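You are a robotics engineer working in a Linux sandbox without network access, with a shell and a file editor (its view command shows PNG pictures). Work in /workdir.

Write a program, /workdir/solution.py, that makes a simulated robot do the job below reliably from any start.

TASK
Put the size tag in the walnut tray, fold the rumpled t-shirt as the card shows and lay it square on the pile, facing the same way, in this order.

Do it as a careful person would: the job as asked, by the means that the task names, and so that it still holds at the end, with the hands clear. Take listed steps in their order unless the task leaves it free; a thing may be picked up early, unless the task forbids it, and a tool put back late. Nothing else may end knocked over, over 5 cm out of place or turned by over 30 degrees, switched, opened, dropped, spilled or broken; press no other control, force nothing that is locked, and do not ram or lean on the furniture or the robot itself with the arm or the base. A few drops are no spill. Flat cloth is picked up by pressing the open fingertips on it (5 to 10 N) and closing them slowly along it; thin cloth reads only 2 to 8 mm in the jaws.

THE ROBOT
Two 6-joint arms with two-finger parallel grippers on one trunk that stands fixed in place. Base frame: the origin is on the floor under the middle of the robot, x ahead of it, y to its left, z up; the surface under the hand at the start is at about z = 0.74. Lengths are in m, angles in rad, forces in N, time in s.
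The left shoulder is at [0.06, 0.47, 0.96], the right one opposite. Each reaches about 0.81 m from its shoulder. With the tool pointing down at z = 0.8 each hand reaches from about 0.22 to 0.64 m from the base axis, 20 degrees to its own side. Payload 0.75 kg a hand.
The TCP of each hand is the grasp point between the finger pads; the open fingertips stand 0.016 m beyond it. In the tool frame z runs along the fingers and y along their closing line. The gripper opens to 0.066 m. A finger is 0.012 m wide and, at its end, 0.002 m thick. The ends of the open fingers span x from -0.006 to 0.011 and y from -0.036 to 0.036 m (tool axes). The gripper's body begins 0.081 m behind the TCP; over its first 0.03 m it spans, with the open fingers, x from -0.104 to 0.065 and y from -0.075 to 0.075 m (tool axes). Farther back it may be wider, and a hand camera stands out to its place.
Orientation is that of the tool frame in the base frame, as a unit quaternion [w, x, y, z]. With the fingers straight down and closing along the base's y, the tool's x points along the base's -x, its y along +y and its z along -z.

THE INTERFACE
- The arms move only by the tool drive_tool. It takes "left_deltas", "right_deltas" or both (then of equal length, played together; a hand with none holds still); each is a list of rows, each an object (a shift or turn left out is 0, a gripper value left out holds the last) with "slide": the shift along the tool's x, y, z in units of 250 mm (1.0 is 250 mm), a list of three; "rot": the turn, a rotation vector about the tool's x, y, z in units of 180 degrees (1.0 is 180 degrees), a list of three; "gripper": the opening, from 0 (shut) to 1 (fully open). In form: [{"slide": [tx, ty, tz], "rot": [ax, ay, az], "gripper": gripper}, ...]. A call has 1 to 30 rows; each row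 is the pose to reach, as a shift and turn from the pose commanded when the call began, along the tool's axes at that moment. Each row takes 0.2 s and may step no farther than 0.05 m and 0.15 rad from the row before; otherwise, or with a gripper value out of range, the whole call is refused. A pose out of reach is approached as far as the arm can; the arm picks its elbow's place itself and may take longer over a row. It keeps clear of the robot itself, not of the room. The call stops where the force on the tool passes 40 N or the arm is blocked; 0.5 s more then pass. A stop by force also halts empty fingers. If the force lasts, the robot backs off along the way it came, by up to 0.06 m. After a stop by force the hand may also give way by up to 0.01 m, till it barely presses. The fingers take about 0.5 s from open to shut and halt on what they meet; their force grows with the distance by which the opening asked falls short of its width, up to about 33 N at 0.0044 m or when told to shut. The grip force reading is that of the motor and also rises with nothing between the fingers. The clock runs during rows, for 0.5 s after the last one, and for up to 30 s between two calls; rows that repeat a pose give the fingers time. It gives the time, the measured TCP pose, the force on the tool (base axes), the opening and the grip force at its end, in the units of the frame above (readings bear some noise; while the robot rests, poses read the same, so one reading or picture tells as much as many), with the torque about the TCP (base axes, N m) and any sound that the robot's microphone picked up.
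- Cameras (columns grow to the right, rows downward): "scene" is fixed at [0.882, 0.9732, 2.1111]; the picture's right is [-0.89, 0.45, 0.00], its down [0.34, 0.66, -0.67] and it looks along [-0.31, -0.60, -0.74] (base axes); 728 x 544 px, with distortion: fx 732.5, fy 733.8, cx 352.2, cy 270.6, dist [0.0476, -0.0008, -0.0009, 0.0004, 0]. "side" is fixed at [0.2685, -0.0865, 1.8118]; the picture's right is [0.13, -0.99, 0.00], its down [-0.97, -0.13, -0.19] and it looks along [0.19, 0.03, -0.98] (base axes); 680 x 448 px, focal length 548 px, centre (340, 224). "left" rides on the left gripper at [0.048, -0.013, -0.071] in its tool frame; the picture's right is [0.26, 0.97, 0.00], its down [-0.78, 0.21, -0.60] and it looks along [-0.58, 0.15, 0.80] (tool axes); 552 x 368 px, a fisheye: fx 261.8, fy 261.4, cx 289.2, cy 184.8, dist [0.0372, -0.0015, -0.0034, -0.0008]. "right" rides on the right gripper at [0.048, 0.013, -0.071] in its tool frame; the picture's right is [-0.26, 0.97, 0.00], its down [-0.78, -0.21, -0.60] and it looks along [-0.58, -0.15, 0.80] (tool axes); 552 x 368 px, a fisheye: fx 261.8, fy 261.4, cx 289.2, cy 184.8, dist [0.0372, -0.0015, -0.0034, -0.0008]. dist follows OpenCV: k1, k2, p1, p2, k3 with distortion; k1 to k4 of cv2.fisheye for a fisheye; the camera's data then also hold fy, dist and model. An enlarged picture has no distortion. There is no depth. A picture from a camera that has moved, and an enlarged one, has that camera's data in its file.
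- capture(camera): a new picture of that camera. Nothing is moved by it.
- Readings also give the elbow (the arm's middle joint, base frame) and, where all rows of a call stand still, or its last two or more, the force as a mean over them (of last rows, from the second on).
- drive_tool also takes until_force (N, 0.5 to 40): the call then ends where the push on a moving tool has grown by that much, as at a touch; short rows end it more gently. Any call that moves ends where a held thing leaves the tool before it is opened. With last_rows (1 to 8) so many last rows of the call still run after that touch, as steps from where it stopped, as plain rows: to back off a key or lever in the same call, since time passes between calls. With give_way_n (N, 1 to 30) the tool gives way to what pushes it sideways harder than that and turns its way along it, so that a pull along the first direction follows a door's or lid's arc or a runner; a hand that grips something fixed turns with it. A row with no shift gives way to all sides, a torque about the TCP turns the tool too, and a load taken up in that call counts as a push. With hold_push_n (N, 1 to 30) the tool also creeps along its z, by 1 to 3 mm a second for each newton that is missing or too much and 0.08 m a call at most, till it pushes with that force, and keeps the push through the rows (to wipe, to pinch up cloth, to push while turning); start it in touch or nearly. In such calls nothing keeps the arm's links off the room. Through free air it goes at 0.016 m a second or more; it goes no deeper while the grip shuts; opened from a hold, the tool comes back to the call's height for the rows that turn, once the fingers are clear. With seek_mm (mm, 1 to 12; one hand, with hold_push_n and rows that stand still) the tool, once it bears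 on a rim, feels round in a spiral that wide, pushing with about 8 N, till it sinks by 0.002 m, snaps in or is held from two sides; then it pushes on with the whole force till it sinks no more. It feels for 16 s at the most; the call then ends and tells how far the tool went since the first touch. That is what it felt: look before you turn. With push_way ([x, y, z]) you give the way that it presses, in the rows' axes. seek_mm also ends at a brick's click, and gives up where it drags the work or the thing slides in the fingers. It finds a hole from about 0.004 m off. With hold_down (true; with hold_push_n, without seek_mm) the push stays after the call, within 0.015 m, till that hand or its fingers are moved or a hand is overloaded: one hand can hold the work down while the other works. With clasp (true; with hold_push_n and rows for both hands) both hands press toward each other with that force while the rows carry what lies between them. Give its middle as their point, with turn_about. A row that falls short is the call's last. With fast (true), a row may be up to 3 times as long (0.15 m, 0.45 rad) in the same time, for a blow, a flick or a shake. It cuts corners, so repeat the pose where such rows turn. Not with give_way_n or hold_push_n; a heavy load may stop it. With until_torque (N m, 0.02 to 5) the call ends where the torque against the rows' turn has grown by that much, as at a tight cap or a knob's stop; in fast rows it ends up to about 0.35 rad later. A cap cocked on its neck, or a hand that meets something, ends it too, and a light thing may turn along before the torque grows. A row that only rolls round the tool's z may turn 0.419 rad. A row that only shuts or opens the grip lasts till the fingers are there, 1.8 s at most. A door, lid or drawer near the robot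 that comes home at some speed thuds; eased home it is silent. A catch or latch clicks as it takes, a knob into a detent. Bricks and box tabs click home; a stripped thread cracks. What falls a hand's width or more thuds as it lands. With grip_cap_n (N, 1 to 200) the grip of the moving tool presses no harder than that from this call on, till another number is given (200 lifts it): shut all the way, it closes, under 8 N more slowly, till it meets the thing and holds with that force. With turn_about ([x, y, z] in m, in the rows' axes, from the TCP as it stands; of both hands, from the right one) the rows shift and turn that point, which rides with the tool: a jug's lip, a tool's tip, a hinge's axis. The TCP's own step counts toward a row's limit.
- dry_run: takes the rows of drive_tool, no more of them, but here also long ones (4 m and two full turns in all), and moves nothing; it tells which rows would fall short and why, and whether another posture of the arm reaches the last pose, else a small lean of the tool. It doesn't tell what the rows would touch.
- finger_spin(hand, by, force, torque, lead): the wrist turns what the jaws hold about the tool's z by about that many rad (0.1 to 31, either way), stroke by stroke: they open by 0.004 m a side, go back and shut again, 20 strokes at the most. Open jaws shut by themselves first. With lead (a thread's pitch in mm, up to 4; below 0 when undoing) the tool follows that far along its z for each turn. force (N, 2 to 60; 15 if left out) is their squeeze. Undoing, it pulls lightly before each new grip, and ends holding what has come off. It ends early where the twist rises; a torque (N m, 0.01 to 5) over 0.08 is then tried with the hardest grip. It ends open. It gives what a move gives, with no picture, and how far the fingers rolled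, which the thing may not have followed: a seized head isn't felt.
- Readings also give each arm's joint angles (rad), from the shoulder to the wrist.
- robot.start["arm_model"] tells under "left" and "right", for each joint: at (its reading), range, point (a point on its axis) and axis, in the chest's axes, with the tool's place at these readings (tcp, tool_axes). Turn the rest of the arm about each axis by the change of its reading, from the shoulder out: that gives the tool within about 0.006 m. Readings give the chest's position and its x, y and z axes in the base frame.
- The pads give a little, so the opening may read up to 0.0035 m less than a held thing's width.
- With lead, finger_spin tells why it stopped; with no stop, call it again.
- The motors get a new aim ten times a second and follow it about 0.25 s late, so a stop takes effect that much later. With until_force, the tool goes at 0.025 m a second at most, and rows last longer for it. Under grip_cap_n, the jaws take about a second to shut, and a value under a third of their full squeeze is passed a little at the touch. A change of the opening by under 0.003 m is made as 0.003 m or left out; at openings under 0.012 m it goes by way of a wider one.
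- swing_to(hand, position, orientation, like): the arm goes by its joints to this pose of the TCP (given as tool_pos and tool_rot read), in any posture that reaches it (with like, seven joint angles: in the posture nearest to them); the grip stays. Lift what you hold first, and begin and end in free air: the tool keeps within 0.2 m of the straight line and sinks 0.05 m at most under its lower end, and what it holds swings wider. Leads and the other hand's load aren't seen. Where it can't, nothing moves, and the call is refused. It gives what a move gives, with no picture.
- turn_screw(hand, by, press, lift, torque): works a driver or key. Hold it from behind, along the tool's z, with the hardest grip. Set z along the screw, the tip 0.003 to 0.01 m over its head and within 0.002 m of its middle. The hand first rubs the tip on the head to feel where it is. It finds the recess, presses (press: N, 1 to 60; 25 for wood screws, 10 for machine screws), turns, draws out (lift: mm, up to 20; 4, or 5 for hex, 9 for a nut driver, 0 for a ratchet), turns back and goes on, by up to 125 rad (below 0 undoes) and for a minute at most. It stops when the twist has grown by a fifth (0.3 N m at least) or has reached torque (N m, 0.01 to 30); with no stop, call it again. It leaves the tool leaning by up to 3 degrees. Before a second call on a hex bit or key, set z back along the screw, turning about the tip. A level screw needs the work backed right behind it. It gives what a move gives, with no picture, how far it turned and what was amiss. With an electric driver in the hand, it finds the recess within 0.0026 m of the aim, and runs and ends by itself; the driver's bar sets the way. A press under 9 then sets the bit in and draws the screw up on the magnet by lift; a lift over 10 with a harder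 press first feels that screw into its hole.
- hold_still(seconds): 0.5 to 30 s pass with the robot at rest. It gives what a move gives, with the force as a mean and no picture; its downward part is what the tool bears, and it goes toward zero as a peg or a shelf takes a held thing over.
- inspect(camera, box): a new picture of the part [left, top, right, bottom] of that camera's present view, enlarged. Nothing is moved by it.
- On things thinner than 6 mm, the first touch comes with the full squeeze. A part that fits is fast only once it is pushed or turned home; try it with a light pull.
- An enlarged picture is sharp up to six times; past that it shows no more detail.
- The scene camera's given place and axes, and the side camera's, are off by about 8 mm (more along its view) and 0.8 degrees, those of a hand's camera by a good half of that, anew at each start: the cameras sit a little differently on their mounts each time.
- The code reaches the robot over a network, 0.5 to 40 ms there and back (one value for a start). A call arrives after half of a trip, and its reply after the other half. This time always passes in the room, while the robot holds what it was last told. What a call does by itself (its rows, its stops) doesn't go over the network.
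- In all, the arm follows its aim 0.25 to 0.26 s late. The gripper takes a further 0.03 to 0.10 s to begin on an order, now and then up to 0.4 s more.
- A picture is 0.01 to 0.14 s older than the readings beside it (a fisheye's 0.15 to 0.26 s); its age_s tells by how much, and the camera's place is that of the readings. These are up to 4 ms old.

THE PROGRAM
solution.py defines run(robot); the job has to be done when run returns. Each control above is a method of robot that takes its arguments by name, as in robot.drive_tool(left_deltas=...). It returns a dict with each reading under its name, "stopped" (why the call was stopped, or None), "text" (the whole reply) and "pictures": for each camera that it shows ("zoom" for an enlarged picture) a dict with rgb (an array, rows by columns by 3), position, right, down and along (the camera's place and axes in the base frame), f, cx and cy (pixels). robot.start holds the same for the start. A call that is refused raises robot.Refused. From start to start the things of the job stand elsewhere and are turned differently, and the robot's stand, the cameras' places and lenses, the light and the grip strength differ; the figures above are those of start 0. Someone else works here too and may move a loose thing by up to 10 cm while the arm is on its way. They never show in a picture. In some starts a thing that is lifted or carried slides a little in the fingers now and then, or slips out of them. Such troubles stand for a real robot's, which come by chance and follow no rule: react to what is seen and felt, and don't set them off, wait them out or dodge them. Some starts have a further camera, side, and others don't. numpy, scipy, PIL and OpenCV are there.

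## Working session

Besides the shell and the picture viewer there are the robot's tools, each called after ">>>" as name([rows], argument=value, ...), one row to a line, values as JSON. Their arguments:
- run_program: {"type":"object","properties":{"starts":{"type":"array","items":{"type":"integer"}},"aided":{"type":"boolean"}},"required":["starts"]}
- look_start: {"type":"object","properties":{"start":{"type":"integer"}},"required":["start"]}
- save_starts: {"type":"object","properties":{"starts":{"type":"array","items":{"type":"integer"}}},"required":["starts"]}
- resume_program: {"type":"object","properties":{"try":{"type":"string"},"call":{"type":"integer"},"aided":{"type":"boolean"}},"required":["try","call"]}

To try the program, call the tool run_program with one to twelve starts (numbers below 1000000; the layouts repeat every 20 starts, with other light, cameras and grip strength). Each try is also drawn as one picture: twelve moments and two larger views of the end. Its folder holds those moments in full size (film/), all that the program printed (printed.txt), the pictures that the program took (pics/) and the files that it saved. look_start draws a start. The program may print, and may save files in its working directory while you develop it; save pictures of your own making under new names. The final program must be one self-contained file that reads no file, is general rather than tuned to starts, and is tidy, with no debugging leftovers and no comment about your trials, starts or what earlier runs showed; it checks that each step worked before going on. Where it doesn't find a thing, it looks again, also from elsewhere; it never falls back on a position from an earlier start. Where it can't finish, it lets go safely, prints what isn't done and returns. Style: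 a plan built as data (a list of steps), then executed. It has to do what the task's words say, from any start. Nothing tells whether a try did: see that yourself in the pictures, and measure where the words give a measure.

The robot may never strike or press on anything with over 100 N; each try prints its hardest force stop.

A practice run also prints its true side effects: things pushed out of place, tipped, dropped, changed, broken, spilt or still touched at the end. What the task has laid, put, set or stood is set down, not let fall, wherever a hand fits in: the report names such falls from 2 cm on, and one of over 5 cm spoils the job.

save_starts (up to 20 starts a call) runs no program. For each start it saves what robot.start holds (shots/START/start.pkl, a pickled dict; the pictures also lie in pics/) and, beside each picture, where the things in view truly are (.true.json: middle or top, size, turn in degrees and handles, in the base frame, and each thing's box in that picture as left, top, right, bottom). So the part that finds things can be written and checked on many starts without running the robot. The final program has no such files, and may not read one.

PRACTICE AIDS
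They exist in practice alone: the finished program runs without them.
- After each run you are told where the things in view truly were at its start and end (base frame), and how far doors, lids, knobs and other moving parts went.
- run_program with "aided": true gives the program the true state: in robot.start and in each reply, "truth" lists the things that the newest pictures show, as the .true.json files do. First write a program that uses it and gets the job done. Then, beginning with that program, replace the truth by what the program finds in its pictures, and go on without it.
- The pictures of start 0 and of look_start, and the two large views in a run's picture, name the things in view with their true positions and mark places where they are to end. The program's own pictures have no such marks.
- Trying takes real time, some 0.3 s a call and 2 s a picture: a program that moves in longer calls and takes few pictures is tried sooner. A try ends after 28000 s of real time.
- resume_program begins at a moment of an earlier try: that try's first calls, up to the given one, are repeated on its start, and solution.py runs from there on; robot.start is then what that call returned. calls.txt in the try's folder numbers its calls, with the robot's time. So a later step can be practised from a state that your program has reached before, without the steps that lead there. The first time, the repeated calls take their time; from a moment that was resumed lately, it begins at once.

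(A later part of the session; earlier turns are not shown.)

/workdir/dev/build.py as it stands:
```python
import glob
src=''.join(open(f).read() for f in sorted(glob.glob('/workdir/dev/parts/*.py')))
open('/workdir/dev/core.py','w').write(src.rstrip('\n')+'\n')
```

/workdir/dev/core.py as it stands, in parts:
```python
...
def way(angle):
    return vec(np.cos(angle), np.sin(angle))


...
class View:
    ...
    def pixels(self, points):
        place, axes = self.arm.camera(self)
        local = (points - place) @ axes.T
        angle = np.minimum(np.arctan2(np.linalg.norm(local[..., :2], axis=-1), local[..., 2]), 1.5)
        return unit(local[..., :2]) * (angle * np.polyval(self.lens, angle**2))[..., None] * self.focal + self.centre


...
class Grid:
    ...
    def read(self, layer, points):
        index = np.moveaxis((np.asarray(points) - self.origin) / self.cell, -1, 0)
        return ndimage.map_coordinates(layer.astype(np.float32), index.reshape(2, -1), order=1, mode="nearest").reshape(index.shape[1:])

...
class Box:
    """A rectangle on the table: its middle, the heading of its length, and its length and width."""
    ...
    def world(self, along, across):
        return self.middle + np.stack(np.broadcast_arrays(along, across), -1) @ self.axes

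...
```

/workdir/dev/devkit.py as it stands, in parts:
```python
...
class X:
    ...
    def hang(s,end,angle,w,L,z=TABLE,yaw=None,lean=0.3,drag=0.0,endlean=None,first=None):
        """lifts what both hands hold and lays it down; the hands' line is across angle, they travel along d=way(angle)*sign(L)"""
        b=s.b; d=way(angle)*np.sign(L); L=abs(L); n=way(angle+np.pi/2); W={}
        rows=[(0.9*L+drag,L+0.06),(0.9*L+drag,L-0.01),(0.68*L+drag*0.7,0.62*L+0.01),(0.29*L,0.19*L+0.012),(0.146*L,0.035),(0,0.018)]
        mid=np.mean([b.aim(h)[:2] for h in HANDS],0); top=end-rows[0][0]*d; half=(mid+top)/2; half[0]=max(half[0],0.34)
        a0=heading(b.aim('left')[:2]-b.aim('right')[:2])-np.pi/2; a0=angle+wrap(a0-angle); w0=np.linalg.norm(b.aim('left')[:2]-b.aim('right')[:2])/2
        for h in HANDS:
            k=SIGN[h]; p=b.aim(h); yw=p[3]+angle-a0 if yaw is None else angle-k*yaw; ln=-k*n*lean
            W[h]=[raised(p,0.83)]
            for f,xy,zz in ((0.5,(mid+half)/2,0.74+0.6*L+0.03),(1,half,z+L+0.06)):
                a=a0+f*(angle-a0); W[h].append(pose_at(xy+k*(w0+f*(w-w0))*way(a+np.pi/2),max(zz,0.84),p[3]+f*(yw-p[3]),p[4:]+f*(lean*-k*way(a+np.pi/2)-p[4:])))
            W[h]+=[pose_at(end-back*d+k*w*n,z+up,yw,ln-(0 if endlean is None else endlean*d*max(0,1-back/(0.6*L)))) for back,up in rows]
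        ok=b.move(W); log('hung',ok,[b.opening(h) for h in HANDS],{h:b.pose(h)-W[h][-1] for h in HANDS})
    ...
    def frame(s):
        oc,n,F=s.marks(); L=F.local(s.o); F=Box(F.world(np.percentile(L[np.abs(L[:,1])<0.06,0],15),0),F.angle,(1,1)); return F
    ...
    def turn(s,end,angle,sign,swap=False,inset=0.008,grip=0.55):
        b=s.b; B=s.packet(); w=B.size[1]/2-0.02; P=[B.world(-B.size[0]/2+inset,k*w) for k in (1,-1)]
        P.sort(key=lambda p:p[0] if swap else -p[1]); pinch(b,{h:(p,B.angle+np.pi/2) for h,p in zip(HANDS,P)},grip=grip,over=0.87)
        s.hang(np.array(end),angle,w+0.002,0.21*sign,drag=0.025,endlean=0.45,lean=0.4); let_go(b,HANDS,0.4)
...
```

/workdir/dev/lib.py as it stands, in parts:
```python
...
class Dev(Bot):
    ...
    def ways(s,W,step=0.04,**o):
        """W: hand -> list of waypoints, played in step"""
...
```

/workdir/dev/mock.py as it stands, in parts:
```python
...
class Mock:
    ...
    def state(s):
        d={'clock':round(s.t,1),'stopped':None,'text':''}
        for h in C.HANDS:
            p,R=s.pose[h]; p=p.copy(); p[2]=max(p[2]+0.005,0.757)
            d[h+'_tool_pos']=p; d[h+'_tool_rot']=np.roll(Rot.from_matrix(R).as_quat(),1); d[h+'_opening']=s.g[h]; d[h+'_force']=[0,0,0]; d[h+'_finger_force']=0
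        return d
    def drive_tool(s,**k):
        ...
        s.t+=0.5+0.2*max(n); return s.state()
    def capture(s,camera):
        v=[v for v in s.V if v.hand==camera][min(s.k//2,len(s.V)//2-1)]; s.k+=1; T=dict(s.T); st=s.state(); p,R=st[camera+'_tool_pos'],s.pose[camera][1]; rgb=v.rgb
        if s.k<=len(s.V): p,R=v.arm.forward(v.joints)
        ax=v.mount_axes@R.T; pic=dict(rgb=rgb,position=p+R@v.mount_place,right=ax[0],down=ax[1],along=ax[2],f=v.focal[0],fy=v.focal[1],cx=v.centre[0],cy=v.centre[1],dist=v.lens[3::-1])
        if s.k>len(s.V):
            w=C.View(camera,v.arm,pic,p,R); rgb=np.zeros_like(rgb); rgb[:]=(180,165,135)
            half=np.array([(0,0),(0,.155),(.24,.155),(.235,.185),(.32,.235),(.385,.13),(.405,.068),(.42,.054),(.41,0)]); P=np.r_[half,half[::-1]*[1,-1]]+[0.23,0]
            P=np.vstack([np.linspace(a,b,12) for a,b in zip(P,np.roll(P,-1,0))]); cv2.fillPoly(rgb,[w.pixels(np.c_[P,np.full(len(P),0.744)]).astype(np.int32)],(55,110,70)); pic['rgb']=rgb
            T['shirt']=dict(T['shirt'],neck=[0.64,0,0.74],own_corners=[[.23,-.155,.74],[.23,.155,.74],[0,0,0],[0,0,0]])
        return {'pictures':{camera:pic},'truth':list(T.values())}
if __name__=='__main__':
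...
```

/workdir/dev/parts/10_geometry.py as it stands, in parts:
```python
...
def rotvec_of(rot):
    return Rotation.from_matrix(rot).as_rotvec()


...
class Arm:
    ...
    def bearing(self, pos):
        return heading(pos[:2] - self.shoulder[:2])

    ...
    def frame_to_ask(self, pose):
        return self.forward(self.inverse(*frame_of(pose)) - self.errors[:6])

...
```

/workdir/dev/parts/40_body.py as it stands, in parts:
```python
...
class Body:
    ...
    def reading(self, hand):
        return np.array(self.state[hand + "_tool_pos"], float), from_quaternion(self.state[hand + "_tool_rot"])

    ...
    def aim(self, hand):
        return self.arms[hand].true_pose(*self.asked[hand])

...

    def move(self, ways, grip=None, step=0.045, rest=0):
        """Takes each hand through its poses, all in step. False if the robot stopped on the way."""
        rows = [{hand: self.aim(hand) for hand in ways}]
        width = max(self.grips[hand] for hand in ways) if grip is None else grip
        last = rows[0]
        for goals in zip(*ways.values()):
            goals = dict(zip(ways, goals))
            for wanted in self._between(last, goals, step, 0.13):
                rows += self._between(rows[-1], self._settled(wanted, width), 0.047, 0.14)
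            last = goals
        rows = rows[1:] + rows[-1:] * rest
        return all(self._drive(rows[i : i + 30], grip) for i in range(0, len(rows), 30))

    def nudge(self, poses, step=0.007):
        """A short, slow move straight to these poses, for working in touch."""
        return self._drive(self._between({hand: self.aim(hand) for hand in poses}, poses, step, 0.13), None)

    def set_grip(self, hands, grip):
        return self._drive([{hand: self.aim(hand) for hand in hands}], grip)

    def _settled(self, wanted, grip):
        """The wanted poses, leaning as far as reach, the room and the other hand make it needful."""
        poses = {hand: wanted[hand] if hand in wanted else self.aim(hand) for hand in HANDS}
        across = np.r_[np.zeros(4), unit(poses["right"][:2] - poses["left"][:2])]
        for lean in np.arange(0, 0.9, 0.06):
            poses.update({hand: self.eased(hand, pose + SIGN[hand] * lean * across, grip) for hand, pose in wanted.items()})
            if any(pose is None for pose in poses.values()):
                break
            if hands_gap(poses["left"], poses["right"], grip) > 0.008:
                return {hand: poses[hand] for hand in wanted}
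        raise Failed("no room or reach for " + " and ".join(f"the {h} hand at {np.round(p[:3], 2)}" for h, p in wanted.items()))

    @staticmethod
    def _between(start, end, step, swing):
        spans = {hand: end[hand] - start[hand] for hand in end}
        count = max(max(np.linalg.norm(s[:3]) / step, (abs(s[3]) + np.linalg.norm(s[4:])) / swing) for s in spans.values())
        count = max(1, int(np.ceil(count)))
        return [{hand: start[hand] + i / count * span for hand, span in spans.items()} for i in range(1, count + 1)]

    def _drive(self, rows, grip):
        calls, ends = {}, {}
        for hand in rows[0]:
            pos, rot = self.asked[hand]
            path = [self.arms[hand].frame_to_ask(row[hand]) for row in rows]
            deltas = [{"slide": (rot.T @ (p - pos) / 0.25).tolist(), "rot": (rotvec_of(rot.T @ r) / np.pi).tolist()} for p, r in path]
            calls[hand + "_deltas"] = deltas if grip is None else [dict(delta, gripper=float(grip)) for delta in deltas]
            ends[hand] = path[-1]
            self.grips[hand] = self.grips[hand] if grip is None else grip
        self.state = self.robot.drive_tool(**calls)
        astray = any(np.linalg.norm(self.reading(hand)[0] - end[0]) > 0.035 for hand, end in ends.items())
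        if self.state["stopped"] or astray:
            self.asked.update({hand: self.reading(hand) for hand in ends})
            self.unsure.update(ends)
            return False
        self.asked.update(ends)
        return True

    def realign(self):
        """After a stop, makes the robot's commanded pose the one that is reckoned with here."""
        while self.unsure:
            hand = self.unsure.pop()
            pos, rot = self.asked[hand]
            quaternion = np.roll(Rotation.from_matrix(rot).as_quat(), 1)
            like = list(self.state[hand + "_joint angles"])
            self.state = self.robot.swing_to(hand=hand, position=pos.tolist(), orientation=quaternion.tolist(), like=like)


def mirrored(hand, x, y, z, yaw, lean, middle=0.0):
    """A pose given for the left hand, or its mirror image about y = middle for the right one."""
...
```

```bash
cd /workdir/dev; python3 - <<'E'
s=open('mock.py').read()
a=s.index("            half=np.array"); b=s.index("        return {'pictures'")
s=s[:a]+'''            import inspect; name=[f.frame.f_locals.get('name') for f in inspect.stack(0) if f.function=='look']; name=name[0] if name else 'pass1'; N='N' in open('log.txt').read().split('edge')[1].split('\\n')[1]
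            half=np.array([(0,0),(0,.155),(.24,.155),(.235,.185),(.32,.235),(.385,.13),(.405,.068),(.42,.054),(.41,0)]); xh=float(os.environ.get('XH',0.26)); F=C.Box((xh,0),0,(1,1)); M=np.array([(0,-.155),(0,.155),(.32,.235),(.32,-.235),(.41,0)])
            if N and name!='pass1': F=C.Box((xh+0.38,0),np.pi,(1,1))
            if name in('horn','sidepass'): F=C.Box((0.44,-0.13),np.pi/2,(1,1))
            if name in('strip','hem','turn','turn1','turn2'): half[:,1]=np.minimum(half[:,1],0.0925)
            if name in('hem','turn','turn1','turn2'): half[:,0]=np.maximum(half[:,0],0.2)
            if name=='turn1': F=C.Box((0.43,-0.21),np.pi/2,(1,1))
            if name in('turn','turn2'): F=C.Box((xh-0.18,0),0,(1,1))
            P=np.r_[half,half[::-1]*[1,-1]]; P=F.world(*P.T); M=np.c_[F.world(*M.T),np.full(5,0.74)].tolist()
            P=np.vstack([np.linspace(a,b,12) for a,b in zip(P,np.roll(P,-1,0))]); cv2.fillPoly(rgb,[w.pixels(np.c_[P,np.full(len(P),0.744)]).astype(np.int32)],(55,110,70)); pic['rgb']=rgb
            T['shirt']=dict(T['shirt'],neck=M[4],own_corners=M[:4])
'''+s[b:]
s=s.replace("d[h+'_finger_force']=0","d[h+'_finger_force']=0; d[h+'_joint angles']=[0]*7")
s=s.replace("    def capture(s","    def swing_to(s,**k): return s.state()\n    def capture(s")
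open('mock.py','w').write(s)
E
for k in 8 28 48 53 16 13; do (python3 mock.py 015_start13 $k 100000 > /tmp/m$k.txt 2>&1; echo == $k; grep -c . /tmp/m$k.txt; grep "^calls\|Failed\|Error\|Refused" -B3 /tmp/m$k.txt | cut -c1-200) ; done
```

```text
== 8
84
CRASH
calls 95 t 177.0
--
  File "/workdir/dev/devkit.py", line 23, in g
    o=f(**k); s.T.update(things(o.get('truth')))
  File "/workdir/dev/mock.py", line 28, in drive_tool
    if np.linalg.norm(q-p)>0.05 or np.linalg.norm(C.rotvec_of(R.T@Q))>0.15: raise Refused(f'step {h} {np.linalg.norm(q-p)} {np.linalg.norm(C.rotvec_of(R.T@Q))}')
                                                                            ^^^^^^^^^^^^^^^^^^^^^^^^^^^^^^^^^^^^^^^^^^^^^^^^^^^^^^^^^^^^^^^^^^^^^^^^^^^^^^^^^^^^^
Refused: step left 0.03104558099270933 0.1658570364142247
== 28
77
CRASH
calls 81 t 152.20000000000005
--
  File "/workdir/dev/devkit.py", line 23, in g
    o=f(**k); s.T.update(things(o.get('truth')))
  File "/workdir/dev/mock.py", line 28, in drive_tool
    if np.linalg.norm(q-p)>0.05 or np.linalg.norm(C.rotvec_of(R.T@Q))>0.15: raise Refused(f'step {h} {np.linalg.norm(q-p)} {np.linalg.norm(C.rotvec_of(R.T@Q))}')
                                                                            ^^^^^^^^^^^^^^^^^^^^^^^^^^^^^^^^^^^^^^^^^^^^^^^^^^^^^^^^^^^^^^^^^^^^^^^^^^^^^^^^^^^^^
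Refused: step left 0.031045580992709376 0.1658570364142247
== 48
25
CRASH
calls 20 t 37.8
--
    pinch(b,sp,grip=0.45); k=1 if away else -1
    ~~~~~^^^^^^^^^^^^^^^^
  File "/workdir/dev/core.py", line 625, in pinch
    raise Failed("the cloth lies out of reach")
core.Failed: the cloth lies out of reach
== 53
30
CRASH
calls 31 t 61.300000000000004
--
    pinch(b,sp,grip=0.45); k=1 if away else -1
    ~~~~~^^^^^^^^^^^^^^^^
  File "/workdir/dev/core.py", line 625, in pinch
    raise Failed("the cloth lies out of reach")
core.Failed: the cloth lies out of reach
== 16
27
calls 41 t 80.49999999999999
== 13
84
CRASH
calls 95 t 175.80000000000004
--
  File "/workdir/dev/devkit.py", line 23, in g
    o=f(**k); s.T.update(things(o.get('truth')))
  File "/workdir/dev/mock.py", line 28, in drive_tool
    if np.linalg.norm(q-p)>0.05 or np.linalg.norm(C.rotvec_of(R.T@Q))>0.15: raise Refused(f'step {h} {np.linalg.norm(q-p)} {np.linalg.norm(C.rotvec_of(R.T@Q))}')
                                                                            ^^^^^^^^^^^^^^^^^^^^^^^^^^^^^^^^^^^^^^^^^^^^^^^^^^^^^^^^^^^^^^^^^^^^^^^^^^^^^^^^^^^^^
Refused: step left 0.03104558099270938 0.16585703641422472
```

```bash
cd /workdir/dev; tail -32 /tmp/m28.txt | cut -c1-330 | grep -v "^ *[~^]"; grep -n "hung\|==" /tmp/m48.txt | cut -c1-300
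```

```text
press {'left': (array([0.0002, 0.0001, 0.0068]), 0.0088, [0, 0, 0]), 'right': (array([ 0.    , -0.    ,  0.0007]), 0.0027, [0, 0, 0])}
press {'right': (array([ 0.    , -0.    ,  0.0007]), 0.004, [0, 0, 0])}
pinch 145.7 {'left': (0.003, array([0.0002, 0.0001, 0.0068])), 'right': (0.003, array([ 0.    , -0.    ,  0.0007]))}
CRASH Traceback (most recent call last):
  File "/workdir/dev/devkit.py", line 35, in run
    try: f(Spy(robot))
  File "/workdir/solution.py", line 22, in run
    x.turn((0.43,x.y0+0.0),-np.pi/2,1); x.look('turn1',z=0.752); x.turn((xh+0.03,x.y0),0,-1,swap=True); x.look('turn2',z=0.752)
  File "/workdir/dev/devkit.py", line 153, in turn
    s.hang(np.array(end),angle,w+0.002,0.21*sign,drag=0.025,endlean=0.45,lean=0.4); let_go(b,HANDS,0.4)
  File "/workdir/dev/devkit.py", line 82, in hang
    ok=b.move(W); log('hung',ok,[b.opening(h) for h in HANDS],{h:b.pose(h)-W[h][-1] for h in HANDS})
  File "/workdir/dev/core.py", line 499, in move
    return all(self._drive(rows[i : i + 30], grip) for i in range(0, len(rows), 30))
  File "/workdir/dev/core.py", line 499, in <genexpr>
    return all(self._drive(rows[i : i + 30], grip) for i in range(0, len(rows), 30))
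  File "/workdir/dev/core.py", line 536, in _drive
    self.state = self.robot.drive_tool(**calls)
  File "/workdir/dev/devkit.py", line 23, in g
    o=f(**k); s.T.update(things(o.get('truth')))
  File "/workdir/dev/mock.py", line 28, in drive_tool
    if np.linalg.norm(q-p)>0.05 or np.linalg.norm(C.rotvec_of(R.T@Q))>0.15: raise Refused(f'step {h} {np.linalg.norm(q-p)} {np.linalg.norm(C.rotvec_of(R.T@Q))}')
Refused: step left 0.031045580992709376 0.1658570364142247

real 13

10:hung True [0.003, 0.003] {'left': array([-0.,  0.,  0.,  0.,  0.,  0.]), 'right': array([-0.  ,  0.  , -0.  ,  0.  ,  0.12,  0.06])}
11:== horn t 37.8 own [[0.595, -0.13000000000000003, 0.74], [0.28500000000000003, -0.12999999999999998, 0.74], [0.20500000000000004, 0.19000000000000006, 0.74], [0.675, 0.18999999999999995, 0.74]] neck [0.44, 0.27999999999999997, 0.74] open 0.18 top 0.843
```

```bash
cd /workdir/dev; python3 - <<'E'
s=open('mock.py').read()
s=s.replace("F=C.Box((0.44,-0.13),np.pi/2,(1,1))","F=C.Box((0.44,-0.12),np.pi/2,(1,1)); M=M[[1,0,3,2,4]]")
open('mock.py','w').write(s)
s=open('parts/40_body.py').read()
a=s.index('    def move('); b=s.index('    def _settled')
s=s[:a]+'''    def move(self, ways, grip=None, step=0.045, rest=0):
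        """Takes each hand through its poses, all in step. False if the robot stopped on the way."""
        width = max(self.grips[hand] for hand in ways) if grip is None else grip
        rows, last = [], {hand: self.aim(hand) for hand in ways}
        for goals in zip(*ways.values()):
            goals = dict(zip(ways, goals))
            rows += [self._settled(wanted, width) for wanted in self._between(last, goals, step)]
            last = goals
        return self._drive(rows + rows[-1:] * rest, grip)

    def nudge(self, poses, step=0.007):
        """A short, slow move straight to these poses, for working in touch."""
        return self._drive(self._between({hand: self.aim(hand) for hand in poses}, poses, step), None)

    def set_grip(self, hands, grip):
        return self._drive([{hand: self.aim(hand) for hand in hands}], grip)

'''+s[b:]
a=s.index('    @staticmethod\n    def _between'); b=s.index('    def realign')
s=s[:a]+'''    @staticmethod
    def _between(start, end, step):
        spans = {hand: end[hand] - start[hand] for hand in end}
        count = max(max(np.linalg.norm(s[:3]) / step, np.linalg.norm(s[3:]) / 0.13) for s in spans.values())
        count = max(1, int(np.ceil(count)))
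        return [{hand: start[hand] + i / count * span for hand, span in spans.items()} for i in range(1, count + 1)]

    def _drive(self, rows, grip):
        """Sends rows of true poses, split where a step would be too long for the robot."""
        path = [{hand: self.asked[hand] for hand in rows[0]}]
        for row in rows:
            start, end = path[-1], {hand: self.arms[hand].frame_to_ask(pose) for hand, pose in row.items()}
            hops = {hand: (end[hand][0] - pos, rotvec_of(rot.T @ end[hand][1])) for hand, (pos, rot) in start.items()}
            count = 1 + int(max(max(np.linalg.norm(d) / 0.0495, np.linalg.norm(r) / 0.149) for d, r in hops.values()))
            for part in np.arange(1, count + 1) / count:
                path.append({h: (start[h][0] + part * d, start[h][1] @ turn(part * r)) for h, (d, r) in hops.items()})
        return all(self._call(path[i : i + 30], grip) for i in range(1, len(path), 30))

    def _call(self, path, grip):
        calls = {}
        for hand in path[0]:
            pos, rot = self.asked[hand]
            frames = [row[hand] for row in path]
            deltas = [{"slide": (rot.T @ (p - pos) / 0.25).tolist(), "rot": (rotvec_of(rot.T @ r) / np.pi).tolist()} for p, r in frames]
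            calls[hand + "_deltas"] = deltas if grip is None else [dict(delta, gripper=float(grip)) for delta in deltas]
            self.grips[hand] = self.grips[hand] if grip is None else grip
        self.state = self.robot.drive_tool(**calls)
        astray = any(np.linalg.norm(self.reading(hand)[0] - pos) > 0.035 for hand, (pos, _) in path[-1].items())
        if self.state["stopped"] or astray:
            self.asked.update({hand: self.reading(hand) for hand in path[-1]})
            self.unsure.update(path[-1])
            return False
        self.asked.update(path[-1])
        return True

'''+s[b:]
open('parts/40_body.py','w').write(s)
s=open('devkit.py').read()
s=s.replace("ln=-k*n*lean\n","ln=-k*n*lean; be=b.arms[h].bearing(end+k*w*n); yw=be+np.clip(yw-be,-1.1,1.1)\n")
open('devkit.py','w').write(s)
E
python3 build.py; for k in 8 28 48 53 13 33; do (python3 mock.py 015_start13 $k 100000 > /tmp/m$k.txt 2>&1; echo == $k; grep "^calls\|Failed\|Error\|Refused" -B2 /tmp/m$k.txt | cut -c1-200) ; done; grep "hung\|poses" /tmp/m28.txt | cut -c1-250
```

```text
== 8
calls 108 t 187.39999999999992
== 28
calls 93 t 158.7
== 48
calls 85 t 139.10000000000002
== 53
calls 98 t 165.79999999999998
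== 13
calls 107 t 181.69999999999996
== 33
calls 94 t 163.39999999999998
poses {'left': array([ 0.3967,  0.1356,  0.7564, -1.1831,  0.0302, -0.0741]), 'right': array([ 0.4903, -0.0264,  0.757 ,  1.9104, -0.1466,  0.4149])}
hung True [0.003, 0.003] {'left': array([-0.,  0.,  0., -0., -0.,  0.]), 'right': array([ 0., -0.,  0.,  0.,  0., -0.])}
poses {'left': array([ 0.6299,  0.134 ,  0.7564, -1.242 ,  0.2067, -0.6057]), 'right': array([ 0.6317, -0.1345,  0.7562,  1.2404,  0.2206,  0.6432])}
hung True [0.003, 0.003] {'left': array([ 0.    ,  0.    ,  0.0004,  0.    ,  0.36  , -0.06  ]), 'right': array([-0.    ,  0.    ,  0.0002, -0.    ,  0.36  ,  0.12  ])}
poses {'left': array([0.5587, 0.21  , 0.7564, 0.0205, 0.08  , 0.0016]), 'right': array([0.2781, 0.1396, 0.757 , 0.5205, 0.3817, 0.2188])}
poses {'left': array([ 0.2761, -0.1396,  0.757 , -0.5233,  0.3811, -0.2199]), 'right': array([ 0.5587, -0.212 ,  0.7564, -0.0236,  0.08  , -0.0019])}
poses {'left': array([ 0.2752,  0.0732,  0.7571, -1.5804, -0.0039, -0.4   ]), 'right': array([ 0.2752, -0.0758,  0.757 ,  1.5784, -0.0033,  0.44  ])}
poses {'left': array([ 0.4667,  0.0792,  0.7571, -1.5726, -0.0006, -0.36  ]), 'right': array([ 0.4673, -0.082 ,  0.7571,  1.5683,  0.0009,  0.36  ])}
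hung True [0.003, 0.003] {'left': array([-0.  , -0.  , -0.  , -0.  ,  0.6 , -0.66]), 'right': array([ 0.  ,  0.  , -0.  ,  0.  ,  0.12, -0.  ])}
poses {'left': array([ 0.348 , -0.0067,  0.756 , -0.0114,  0.72  , -0.0082]), 'right': array([ 0.4949, -0.0062,  0.7571,  0.0105,  0.4   ,  0.0042])}
hung True [0.003, 0.003] {'left': array([ 0.,  0.,  0., -0., -0.,  0.]), 'right': array([ 0.  ,  0.  ,  0.  , -0.  , -0.  , -0.06])}
poses {'right': array([ 0.3873, -0.0839,  0.7564, -0.0343,  0.08  , -0.0027])}
```

>>> run_program(starts=[8,28,48,13,33,53,9,29,11,31,16,2], aided=true)

```text
start 8: the program ran to its end; ended at 194 s after 122 calls; force stops 0; side effects: none; picture: runs/017_start8/film.png
truly, at the start (base frame, m): size tag middle [0.501, -0.35, 0.791], turned -86.0 degrees; walnut tray top [0.351, 0.353, 0.745], turned -79.0 degrees; rumpled green t-shirt middle [0.443, 0.085, 0.773], its own corners (two of the hem, then the upper outer ends) [[0.364, 0.033, 0.742], [0.412, 0.203, 0.745], [0.465, 0.15, 0.741], [0.437, 0.064, 0.741]], the middle of its top edge [0.484, 0.139, 0.742], 18% lying open; walnut tray middle [0.351, 0.353, 0.751], turned -79.0 degrees; folded green t-shirt middle [0.525, -0.356, 0.771], turned -91.0 degrees; folded green t-shirt middle [0.536, -0.354, 0.75], turned -94.0 degrees; folding card middle [0.743, 0.002, 0.873], turned -81.0 degrees
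truly, at the end (base frame, m): size tag middle [0.501, -0.35, 0.791], turned -86.0 degrees; walnut tray top [0.351, 0.353, 0.745], turned -79.0 degrees; rumpled green t-shirt middle [0.356, 0.145, 0.768], its own corners (two of the hem, then the upper outer ends) [[0.287, 0.156, 0.752], [0.395, 0.137, 0.749], [0.365, 0.161, 0.769], [0.24, 0.163, 0.748]], the middle of its top edge [0.301, 0.161, 0.744], 19% lying open; walnut tray middle [0.351, 0.353, 0.751], turned -79.0 degrees; folded green t-shirt middle [0.525, -0.356, 0.771], turned -91.0 degrees; folded green t-shirt middle [0.536, -0.354, 0.75], turned -94.0 degrees
CRASH

start 28: the program ran to its end; ended at 103 s after 66 calls; force stops 0; side effects: none; picture: runs/017_start28/film.png
truly, at the start (base frame, m): size tag middle [0.501, -0.35, 0.791], turned -86.0 degrees; walnut tray top [0.351, 0.353, 0.745], turned -79.0 degrees; rumpled green t-shirt middle [0.443, 0.085, 0.773], its own corners (two of the hem, then the upper outer ends) [[0.364, 0.033, 0.742], [0.412, 0.203, 0.745], [0.465, 0.15, 0.741], [0.437, 0.065, 0.741]], the middle of its top edge [0.484, 0.139, 0.742], 18% lying open; walnut tray middle [0.351, 0.353, 0.751], turned -79.0 degrees; folded green t-shirt middle [0.526, -0.356, 0.771], turned -91.0 degrees; folded green t-shirt middle [0.536, -0.354, 0.75], turned -94.0 degrees
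truly, at the end (base frame, m): size tag middle [0.501, -0.35, 0.791], turned -86.0 degrees; walnut tray top [0.351, 0.353, 0.745], turned -79.0 degrees; rumpled green t-shirt middle [0.479, -0.019, 0.748], its own corners (two of the hem, then the upper outer ends) [[0.267, -0.15, 0.743], [0.262, 0.061, 0.766], [0.565, 0.005, 0.747], [0.568, -0.195, 0.744]], the middle of its top edge [0.626, 0.004, 0.742], 65% lying open; folded green t-shirt middle [0.526, -0.356, 0.771], turned -91.0 degrees; folding card middle [0.759, 0.003, 0.873], turned -84.0 degrees; folded green t-shirt middle [0.536, -0.354, 0.75], turned -94.0 degrees; walnut tray middle [0.351, 0.353, 0.751], turned -79.0 degrees
CRASH

start 48: the program ran to its end; ended at 17 s after 27 calls; force stops 0; side effects: none; picture: runs/017_start48/film.png
truly, at the start (base frame, m): size tag middle [0.501, -0.35, 0.791], turned -86.0 degrees; walnut tray top [0.351, 0.353, 0.745], turned -79.0 degrees; rumpled green t-shirt middle [0.443, 0.085, 0.773], its own corners (two of the hem, then the upper outer ends) [[0.364, 0.033, 0.742], [0.412, 0.203, 0.745], [0.465, 0.15, 0.741], [0.437, 0.064, 0.741]], the middle of its top edge [0.484, 0.139, 0.742], 18% lying open; walnut tray middle [0.351, 0.353, 0.751], turned -79.0 degrees; folded green t-shirt middle [0.525, -0.356, 0.771], turned -91.0 degrees; folded green t-shirt middle [0.536, -0.354, 0.75], turned -94.0 degrees
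truly, at the end (base frame, m): size tag middle [0.501, -0.35, 0.791], turned -86.0 degrees; walnut tray top [0.351, 0.353, 0.745], turned -79.0 degrees; rumpled green t-shirt middle [0.443, 0.085, 0.773], its own corners (two of the hem, then the upper outer ends) [[0.364, 0.033, 0.742], [0.412, 0.203, 0.745], [0.465, 0.15, 0.741], [0.437, 0.064, 0.741]], the middle of its top edge [0.484, 0.139, 0.742], 18% lying open; walnut tray middle [0.351, 0.353, 0.751], turned -79.0 degrees; folded green t-shirt middle [0.525, -0.356, 0.771], turned -91.0 degrees; folded green t-shirt middle [0.536, -0.354, 0.75], turned -94.0 degrees
CRASH

start 13: the program ran to its end; ended at 153 s after 98 calls; force stops 0; side effects: shirt is still touched; picture: runs/017_start13/film.png
truly, at the start (base frame, m): size tag middle [0.394, -0.37, 0.791], turned -67.0 degrees; walnut tray top [0.341, 0.335, 0.745], turned -58.0 degrees; rumpled green t-shirt middle [0.482, 0.085, 0.773], its own corners (two of the hem, then the upper outer ends) [[0.461, -0.008, 0.742], [0.379, 0.149, 0.745], [0.454, 0.147, 0.741], [0.493, 0.066, 0.741]], the middle of its top edge [0.476, 0.152, 0.742], 18% lying open; folded green t-shirt middle [0.419, -0.367, 0.771], turned -72.0 degrees; walnut tray middle [0.341, 0.335, 0.751], turned -58.0 degrees; folded green t-shirt middle [0.428, -0.357, 0.75], turned -74.0 degrees
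truly, at the end (base frame, m): size tag middle [0.394, -0.37, 0.791], turned -67.0 degrees; walnut tray top [0.341, 0.335, 0.745], turned -58.0 degrees; rumpled green t-shirt middle [0.488, -0.013, 0.75], its own corners (two of the hem, then the upper outer ends) [[0.283, -0.061, 0.743], [0.297, 0.047, 0.769], [0.567, 0.05, 0.751], [0.57, -0.091, 0.752]], the middle of its top edge [0.679, -0.028, 0.742], 52% lying open; walnut tray middle [0.341, 0.335, 0.751], turned -58.0 degrees; folded green t-shirt middle [0.428, -0.357, 0.75], turned -74.0 degrees; folded green t-shirt middle [0.419, -0.367, 0.771], turned -72.0 degrees
CRASH

start 33: the program ran to its end; ended at 206 s after 135 calls; force stops 0; side effects: none; picture: runs/017_start33/film.png
truly, at the start (base frame, m): size tag middle [0.394, -0.37, 0.791], turned -67.0 degrees; walnut tray top [0.341, 0.335, 0.745], turned -58.0 degrees; rumpled green t-shirt middle [0.482, 0.085, 0.773], its own corners (two of the hem, then the upper outer ends) [[0.461, -0.008, 0.742], [0.379, 0.149, 0.745], [0.454, 0.147, 0.741], [0.493, 0.066, 0.741]], the middle of its top edge [0.476, 0.152, 0.742], 18% lying open; walnut tray middle [0.341, 0.335, 0.751], turned -58.0 degrees; folded green t-shirt middle [0.419, -0.367, 0.771], turned -72.0 degrees; folded green t-shirt middle [0.428, -0.357, 0.75], turned -74.0 degrees
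truly, at the end (base frame, m): size tag middle [0.382, -0.374, 0.791], turned -66.0 degrees; walnut tray top [0.341, 0.335, 0.745], turned -58.0 degrees; rumpled green t-shirt middle [0.431, -0.363, 0.804], its own corners (two of the hem, then the upper outer ends) [[0.495, -0.289, 0.783], [0.439, -0.375, 0.783], [0.539, -0.341, 0.791], [0.455, -0.243, 0.755]], the middle of its top edge [0.508, -0.342, 0.806], 24% lying open; folded green t-shirt middle [0.419, -0.367, 0.771], turned -72.0 degrees; walnut tray middle [0.341, 0.335, 0.751], turned -58.0 degrees; folded green t-shirt middle [0.428, -0.357, 0.75], turned -74.0 degrees

start 53: the program ran to its end; ended at 138 s after 83 calls; force stops 0; side effects: shirt is still touched; picture: runs/017_start53/film.png
truly, at the start (base frame, m): size tag middle [0.394, -0.37, 0.791], turned -67.0 degrees; walnut tray top [0.34, 0.335, 0.745], turned -58.0 degrees; rumpled green t-shirt middle [0.482, 0.085, 0.773], its own corners (two of the hem, then the upper outer ends) [[0.461, -0.007, 0.742], [0.379, 0.149, 0.745], [0.454, 0.147, 0.741], [0.493, 0.066, 0.741]], the middle of its top edge [0.476, 0.152, 0.742], 18% lying open; walnut tray middle [0.34, 0.335, 0.751], turned -58.0 degrees; folded green t-shirt middle [0.419, -0.367, 0.771], turned -72.0 degrees; folded green t-shirt middle [0.428, -0.356, 0.75], turned -74.0 degrees
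truly, at the end (base frame, m): size tag middle [0.394, -0.37, 0.791], turned -67.0 degrees; walnut tray top [0.34, 0.335, 0.745], turned -58.0 degrees; rumpled green t-shirt middle [0.475, -0.056, 0.752], its own corners (two of the hem, then the upper outer ends) [[0.631, 0.126, 0.742], [0.558, -0.107, 0.748], [0.381, -0.082, 0.747], [0.423, -0.083, 0.767]], the middle of its top edge [0.324, -0.159, 0.743], 43% lying open; folded green t-shirt middle [0.428, -0.356, 0.75], turned -74.0 degrees; folded green t-shirt middle [0.419, -0.367, 0.771], turned -72.0 degrees; walnut tray middle [0.34, 0.335, 0.751], turned -58.0 degrees
CRASH

start 9: the program ran to its end; ended at 55 s after 41 calls; force stops 0; side effects: none; picture: runs/017_start9/film.png
truly, at the start (base frame, m): size tag middle [0.524, -0.396, 0.791], turned -105.0 degrees; walnut tray top [0.559, 0.411, 0.745], turned -56.0 degrees; rumpled green t-shirt middle [0.578, 0.055, 0.773], its own corners (two of the hem, then the upper outer ends) [[0.523, -0.022, 0.742], [0.508, 0.155, 0.745], [0.576, 0.124, 0.741], [0.58, 0.034, 0.741]], the middle of its top edge [0.598, 0.12, 0.742], 18% lying open; folded green t-shirt middle [0.546, -0.409, 0.771], turned -110.0 degrees; folded green t-shirt middle [0.555, -0.406, 0.75], turned -113.0 degrees
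truly, at the end (base frame, m): size tag middle [0.524, -0.396, 0.791], turned -105.0 degrees; walnut tray top [0.559, 0.411, 0.745], turned -56.0 degrees; rumpled green t-shirt middle [0.498, -0.03, 0.747], its own corners (two of the hem, then the upper outer ends) [[0.277, -0.132, 0.712], [0.321, 0.147, 0.746], [0.647, 0.176, 0.743], [0.563, -0.188, 0.741]], the middle of its top edge [0.687, -0.074, 0.742], 81% lying open; folded green t-shirt middle [0.546, -0.409, 0.771], turned -110.0 degrees; folded green t-shirt middle [0.555, -0.406, 0.75], turned -113.0 degrees; walnut tray middle [0.559, 0.411, 0.751], turned -56.0 degrees
CRASH

start 29: the program ran to its end; ended at 16 s after 27 calls; force stops 0; side effects: none; picture: runs/017_start29/film.png
truly, at the start (base frame, m): size tag middle [0.524, -0.396, 0.791], turned -105.0 degrees; walnut tray top [0.559, 0.411, 0.745], turned -56.0 degrees; rumpled green t-shirt middle [0.578, 0.055, 0.773], its own corners (two of the hem, then the upper outer ends) [[0.523, -0.022, 0.742], [0.508, 0.155, 0.745], [0.576, 0.124, 0.741], [0.58, 0.034, 0.741]], the middle of its top edge [0.598, 0.12, 0.742], 18% lying open; walnut tray middle [0.559, 0.411, 0.751], turned -56.0 degrees; folded green t-shirt middle [0.546, -0.409, 0.771], turned -110.0 degrees; folded green t-shirt middle [0.555, -0.406, 0.75], turned -113.0 degrees
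truly, at the end (base frame, m): size tag middle [0.524, -0.396, 0.791], turned -105.0 degrees; walnut tray top [0.559, 0.411, 0.745], turned -56.0 degrees; rumpled green t-shirt middle [0.578, 0.055, 0.773], its own corners (two of the hem, then the upper outer ends) [[0.523, -0.022, 0.742], [0.508, 0.155, 0.745], [0.576, 0.124, 0.741], [0.58, 0.034, 0.741]], the middle of its top edge [0.598, 0.12, 0.742], 18% lying open; folded green t-shirt middle [0.546, -0.409, 0.771], turned -110.0 degrees
CRASH

start 11: the program ran to its end; ended at 18 s after 27 calls; force stops 0; side effects: none; picture: runs/017_start11/film.png
truly, at the start (base frame, m): size tag middle [0.372, -0.328, 0.791], turned -113.0 degrees; walnut tray top [0.424, 0.411, 0.745], turned -88.0 degrees; rumpled green t-shirt middle [0.397, 0.12, 0.773], its own corners (two of the hem, then the upper outer ends) [[0.319, 0.065, 0.742], [0.363, 0.236, 0.745], [0.417, 0.185, 0.741], [0.392, 0.099, 0.741]], the middle of its top edge [0.436, 0.174, 0.742], 18% lying open; walnut tray middle [0.424, 0.411, 0.751], turned -88.0 degrees; folded green t-shirt middle [0.391, -0.344, 0.771], turned -117.0 degrees; folded green t-shirt middle [0.4, -0.34, 0.75], turned -120.0 degrees
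truly, at the end (base frame, m): size tag middle [0.372, -0.328, 0.791], turned -113.0 degrees; walnut tray top [0.424, 0.411, 0.745], turned -88.0 degrees; rumpled green t-shirt middle [0.397, 0.12, 0.773], its own corners (two of the hem, then the upper outer ends) [[0.319, 0.065, 0.742], [0.363, 0.236, 0.745], [0.417, 0.185, 0.741], [0.392, 0.099, 0.741]], the middle of its top edge [0.436, 0.174, 0.742], 18% lying open; folded green t-shirt middle [0.391, -0.344, 0.771], turned -117.0 degrees; folded green t-shirt middle [0.4, -0.34, 0.75], turned -120.0 degrees; walnut tray middle [0.424, 0.411, 0.751], turned -88.0 degrees
CRASH

start 31: the program ran to its end; ended at 17 s after 27 calls; force stops 0; side effects: none; picture: runs/017_start31/film.png
truly, at the start (base frame, m): size tag middle [0.372, -0.328, 0.791], turned -113.0 degrees; walnut tray top [0.424, 0.411, 0.745], turned -88.0 degrees; rumpled green t-shirt middle [0.397, 0.12, 0.773], its own corners (two of the hem, then the upper outer ends) [[0.319, 0.065, 0.742], [0.363, 0.236, 0.745], [0.417, 0.185, 0.741], [0.392, 0.099, 0.741]], the middle of its top edge [0.436, 0.174, 0.742], 18% lying open; folded green t-shirt middle [0.391, -0.344, 0.771], turned -117.0 degrees; folded green t-shirt middle [0.4, -0.34, 0.75], turned -120.0 degrees; walnut tray middle [0.424, 0.411, 0.751], turned -88.0 degrees
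truly, at the end (base frame, m): size tag middle [0.372, -0.328, 0.791], turned -113.0 degrees; walnut tray top [0.424, 0.411, 0.745], turned -88.0 degrees; rumpled green t-shirt middle [0.397, 0.12, 0.773], its own corners (two of the hem, then the upper outer ends) [[0.319, 0.065, 0.742], [0.363, 0.236, 0.745], [0.417, 0.185, 0.741], [0.392, 0.099, 0.741]], the middle of its top edge [0.436, 0.174, 0.742], 18% lying open; folded green t-shirt middle [0.391, -0.344, 0.771], turned -117.0 degrees; folded green t-shirt middle [0.4, -0.34, 0.75], turned -120.0 degrees; walnut tray middle [0.424, 0.411, 0.751], turned -88.0 degrees
CRASH

start 16: the program ran to its end; ended at 89 s after 65 calls; force stops 0; side effects: shirt pile was pushed out of place; picture: runs/017_start16/film.png
truly, at the start (base frame, m): size tag middle [0.379, -0.529, 0.791], turned -82.0 degrees; walnut tray top [0.451, 0.214, 0.745], turned -74.0 degrees; rumpled green t-shirt middle [0.516, -0.103, 0.773], its own corners (two of the hem, then the upper outer ends) [[0.48, -0.19, 0.742], [0.425, -0.022, 0.745], [0.498, -0.036, 0.741], [0.523, -0.123, 0.741]], the middle of its top edge [0.52, -0.035, 0.742], 18% lying open; walnut tray middle [0.451, 0.214, 0.751], turned -74.0 degrees; folded green t-shirt middle [0.404, -0.533, 0.771], turned -87.0 degrees; folded green t-shirt middle [0.415, -0.527, 0.75], turned -89.0 degrees; folding card middle [0.756, -0.273, 0.873], turned -80.0 degrees
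truly, at the end (base frame, m): size tag middle [0.292, -0.421, 0.791], turned -74.0 degrees; walnut tray top [0.451, 0.214, 0.745], turned -74.0 degrees; rumpled green t-shirt middle [0.516, -0.103, 0.773], its own corners (two of the hem, then the upper outer ends) [[0.48, -0.19, 0.742], [0.425, -0.022, 0.745], [0.498, -0.036, 0.741], [0.523, -0.123, 0.741]], the middle of its top edge [0.52, -0.035, 0.742], 18% lying open; folded green t-shirt middle [0.313, -0.418, 0.771], turned -79.0 degrees; folded green t-shirt middle [0.325, -0.413, 0.75], turned -79.0 degrees; walnut tray middle [0.451, 0.214, 0.751], turned -74.0 degrees

start 2: the program ran to its end; ended at 91 s after 66 calls; force stops 0; side effects: none; picture: runs/017_start2/film.png
truly, at the start (base frame, m): size tag middle [0.398, -0.316, 0.791], turned -54.0 degrees; walnut tray top [0.437, 0.401, 0.745], turned -106.0 degrees; rumpled green t-shirt middle [0.441, 0.088, 0.773], its own corners (two of the hem, then the upper outer ends) [[0.366, 0.03, 0.742], [0.401, 0.203, 0.745], [0.457, 0.155, 0.741], [0.437, 0.067, 0.741]], the middle of its top edge [0.477, 0.145, 0.742], 18% lying open; folded green t-shirt middle [0.421, -0.307, 0.771], turned -59.0 degrees; folded green t-shirt middle [0.427, -0.302, 0.75], turned -61.0 degrees; walnut tray middle [0.437, 0.401, 0.751], turned -106.0 degrees
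truly, at the end (base frame, m): size tag middle [0.393, -0.314, 0.791], turned -52.0 degrees; walnut tray top [0.437, 0.401, 0.745], turned -106.0 degrees; rumpled green t-shirt middle [0.441, 0.088, 0.773], its own corners (two of the hem, then the upper outer ends) [[0.366, 0.03, 0.742], [0.401, 0.203, 0.745], [0.457, 0.155, 0.741], [0.437, 0.067, 0.741]], the middle of its top edge [0.477, 0.145, 0.742], 18% lying open; folded green t-shirt middle [0.414, -0.305, 0.771], turned -57.0 degrees; folded green t-shirt middle [0.417, -0.309, 0.75], turned -57.0 degrees; walnut tray middle [0.437, 0.401, 0.751], turned -106.0 degrees
```

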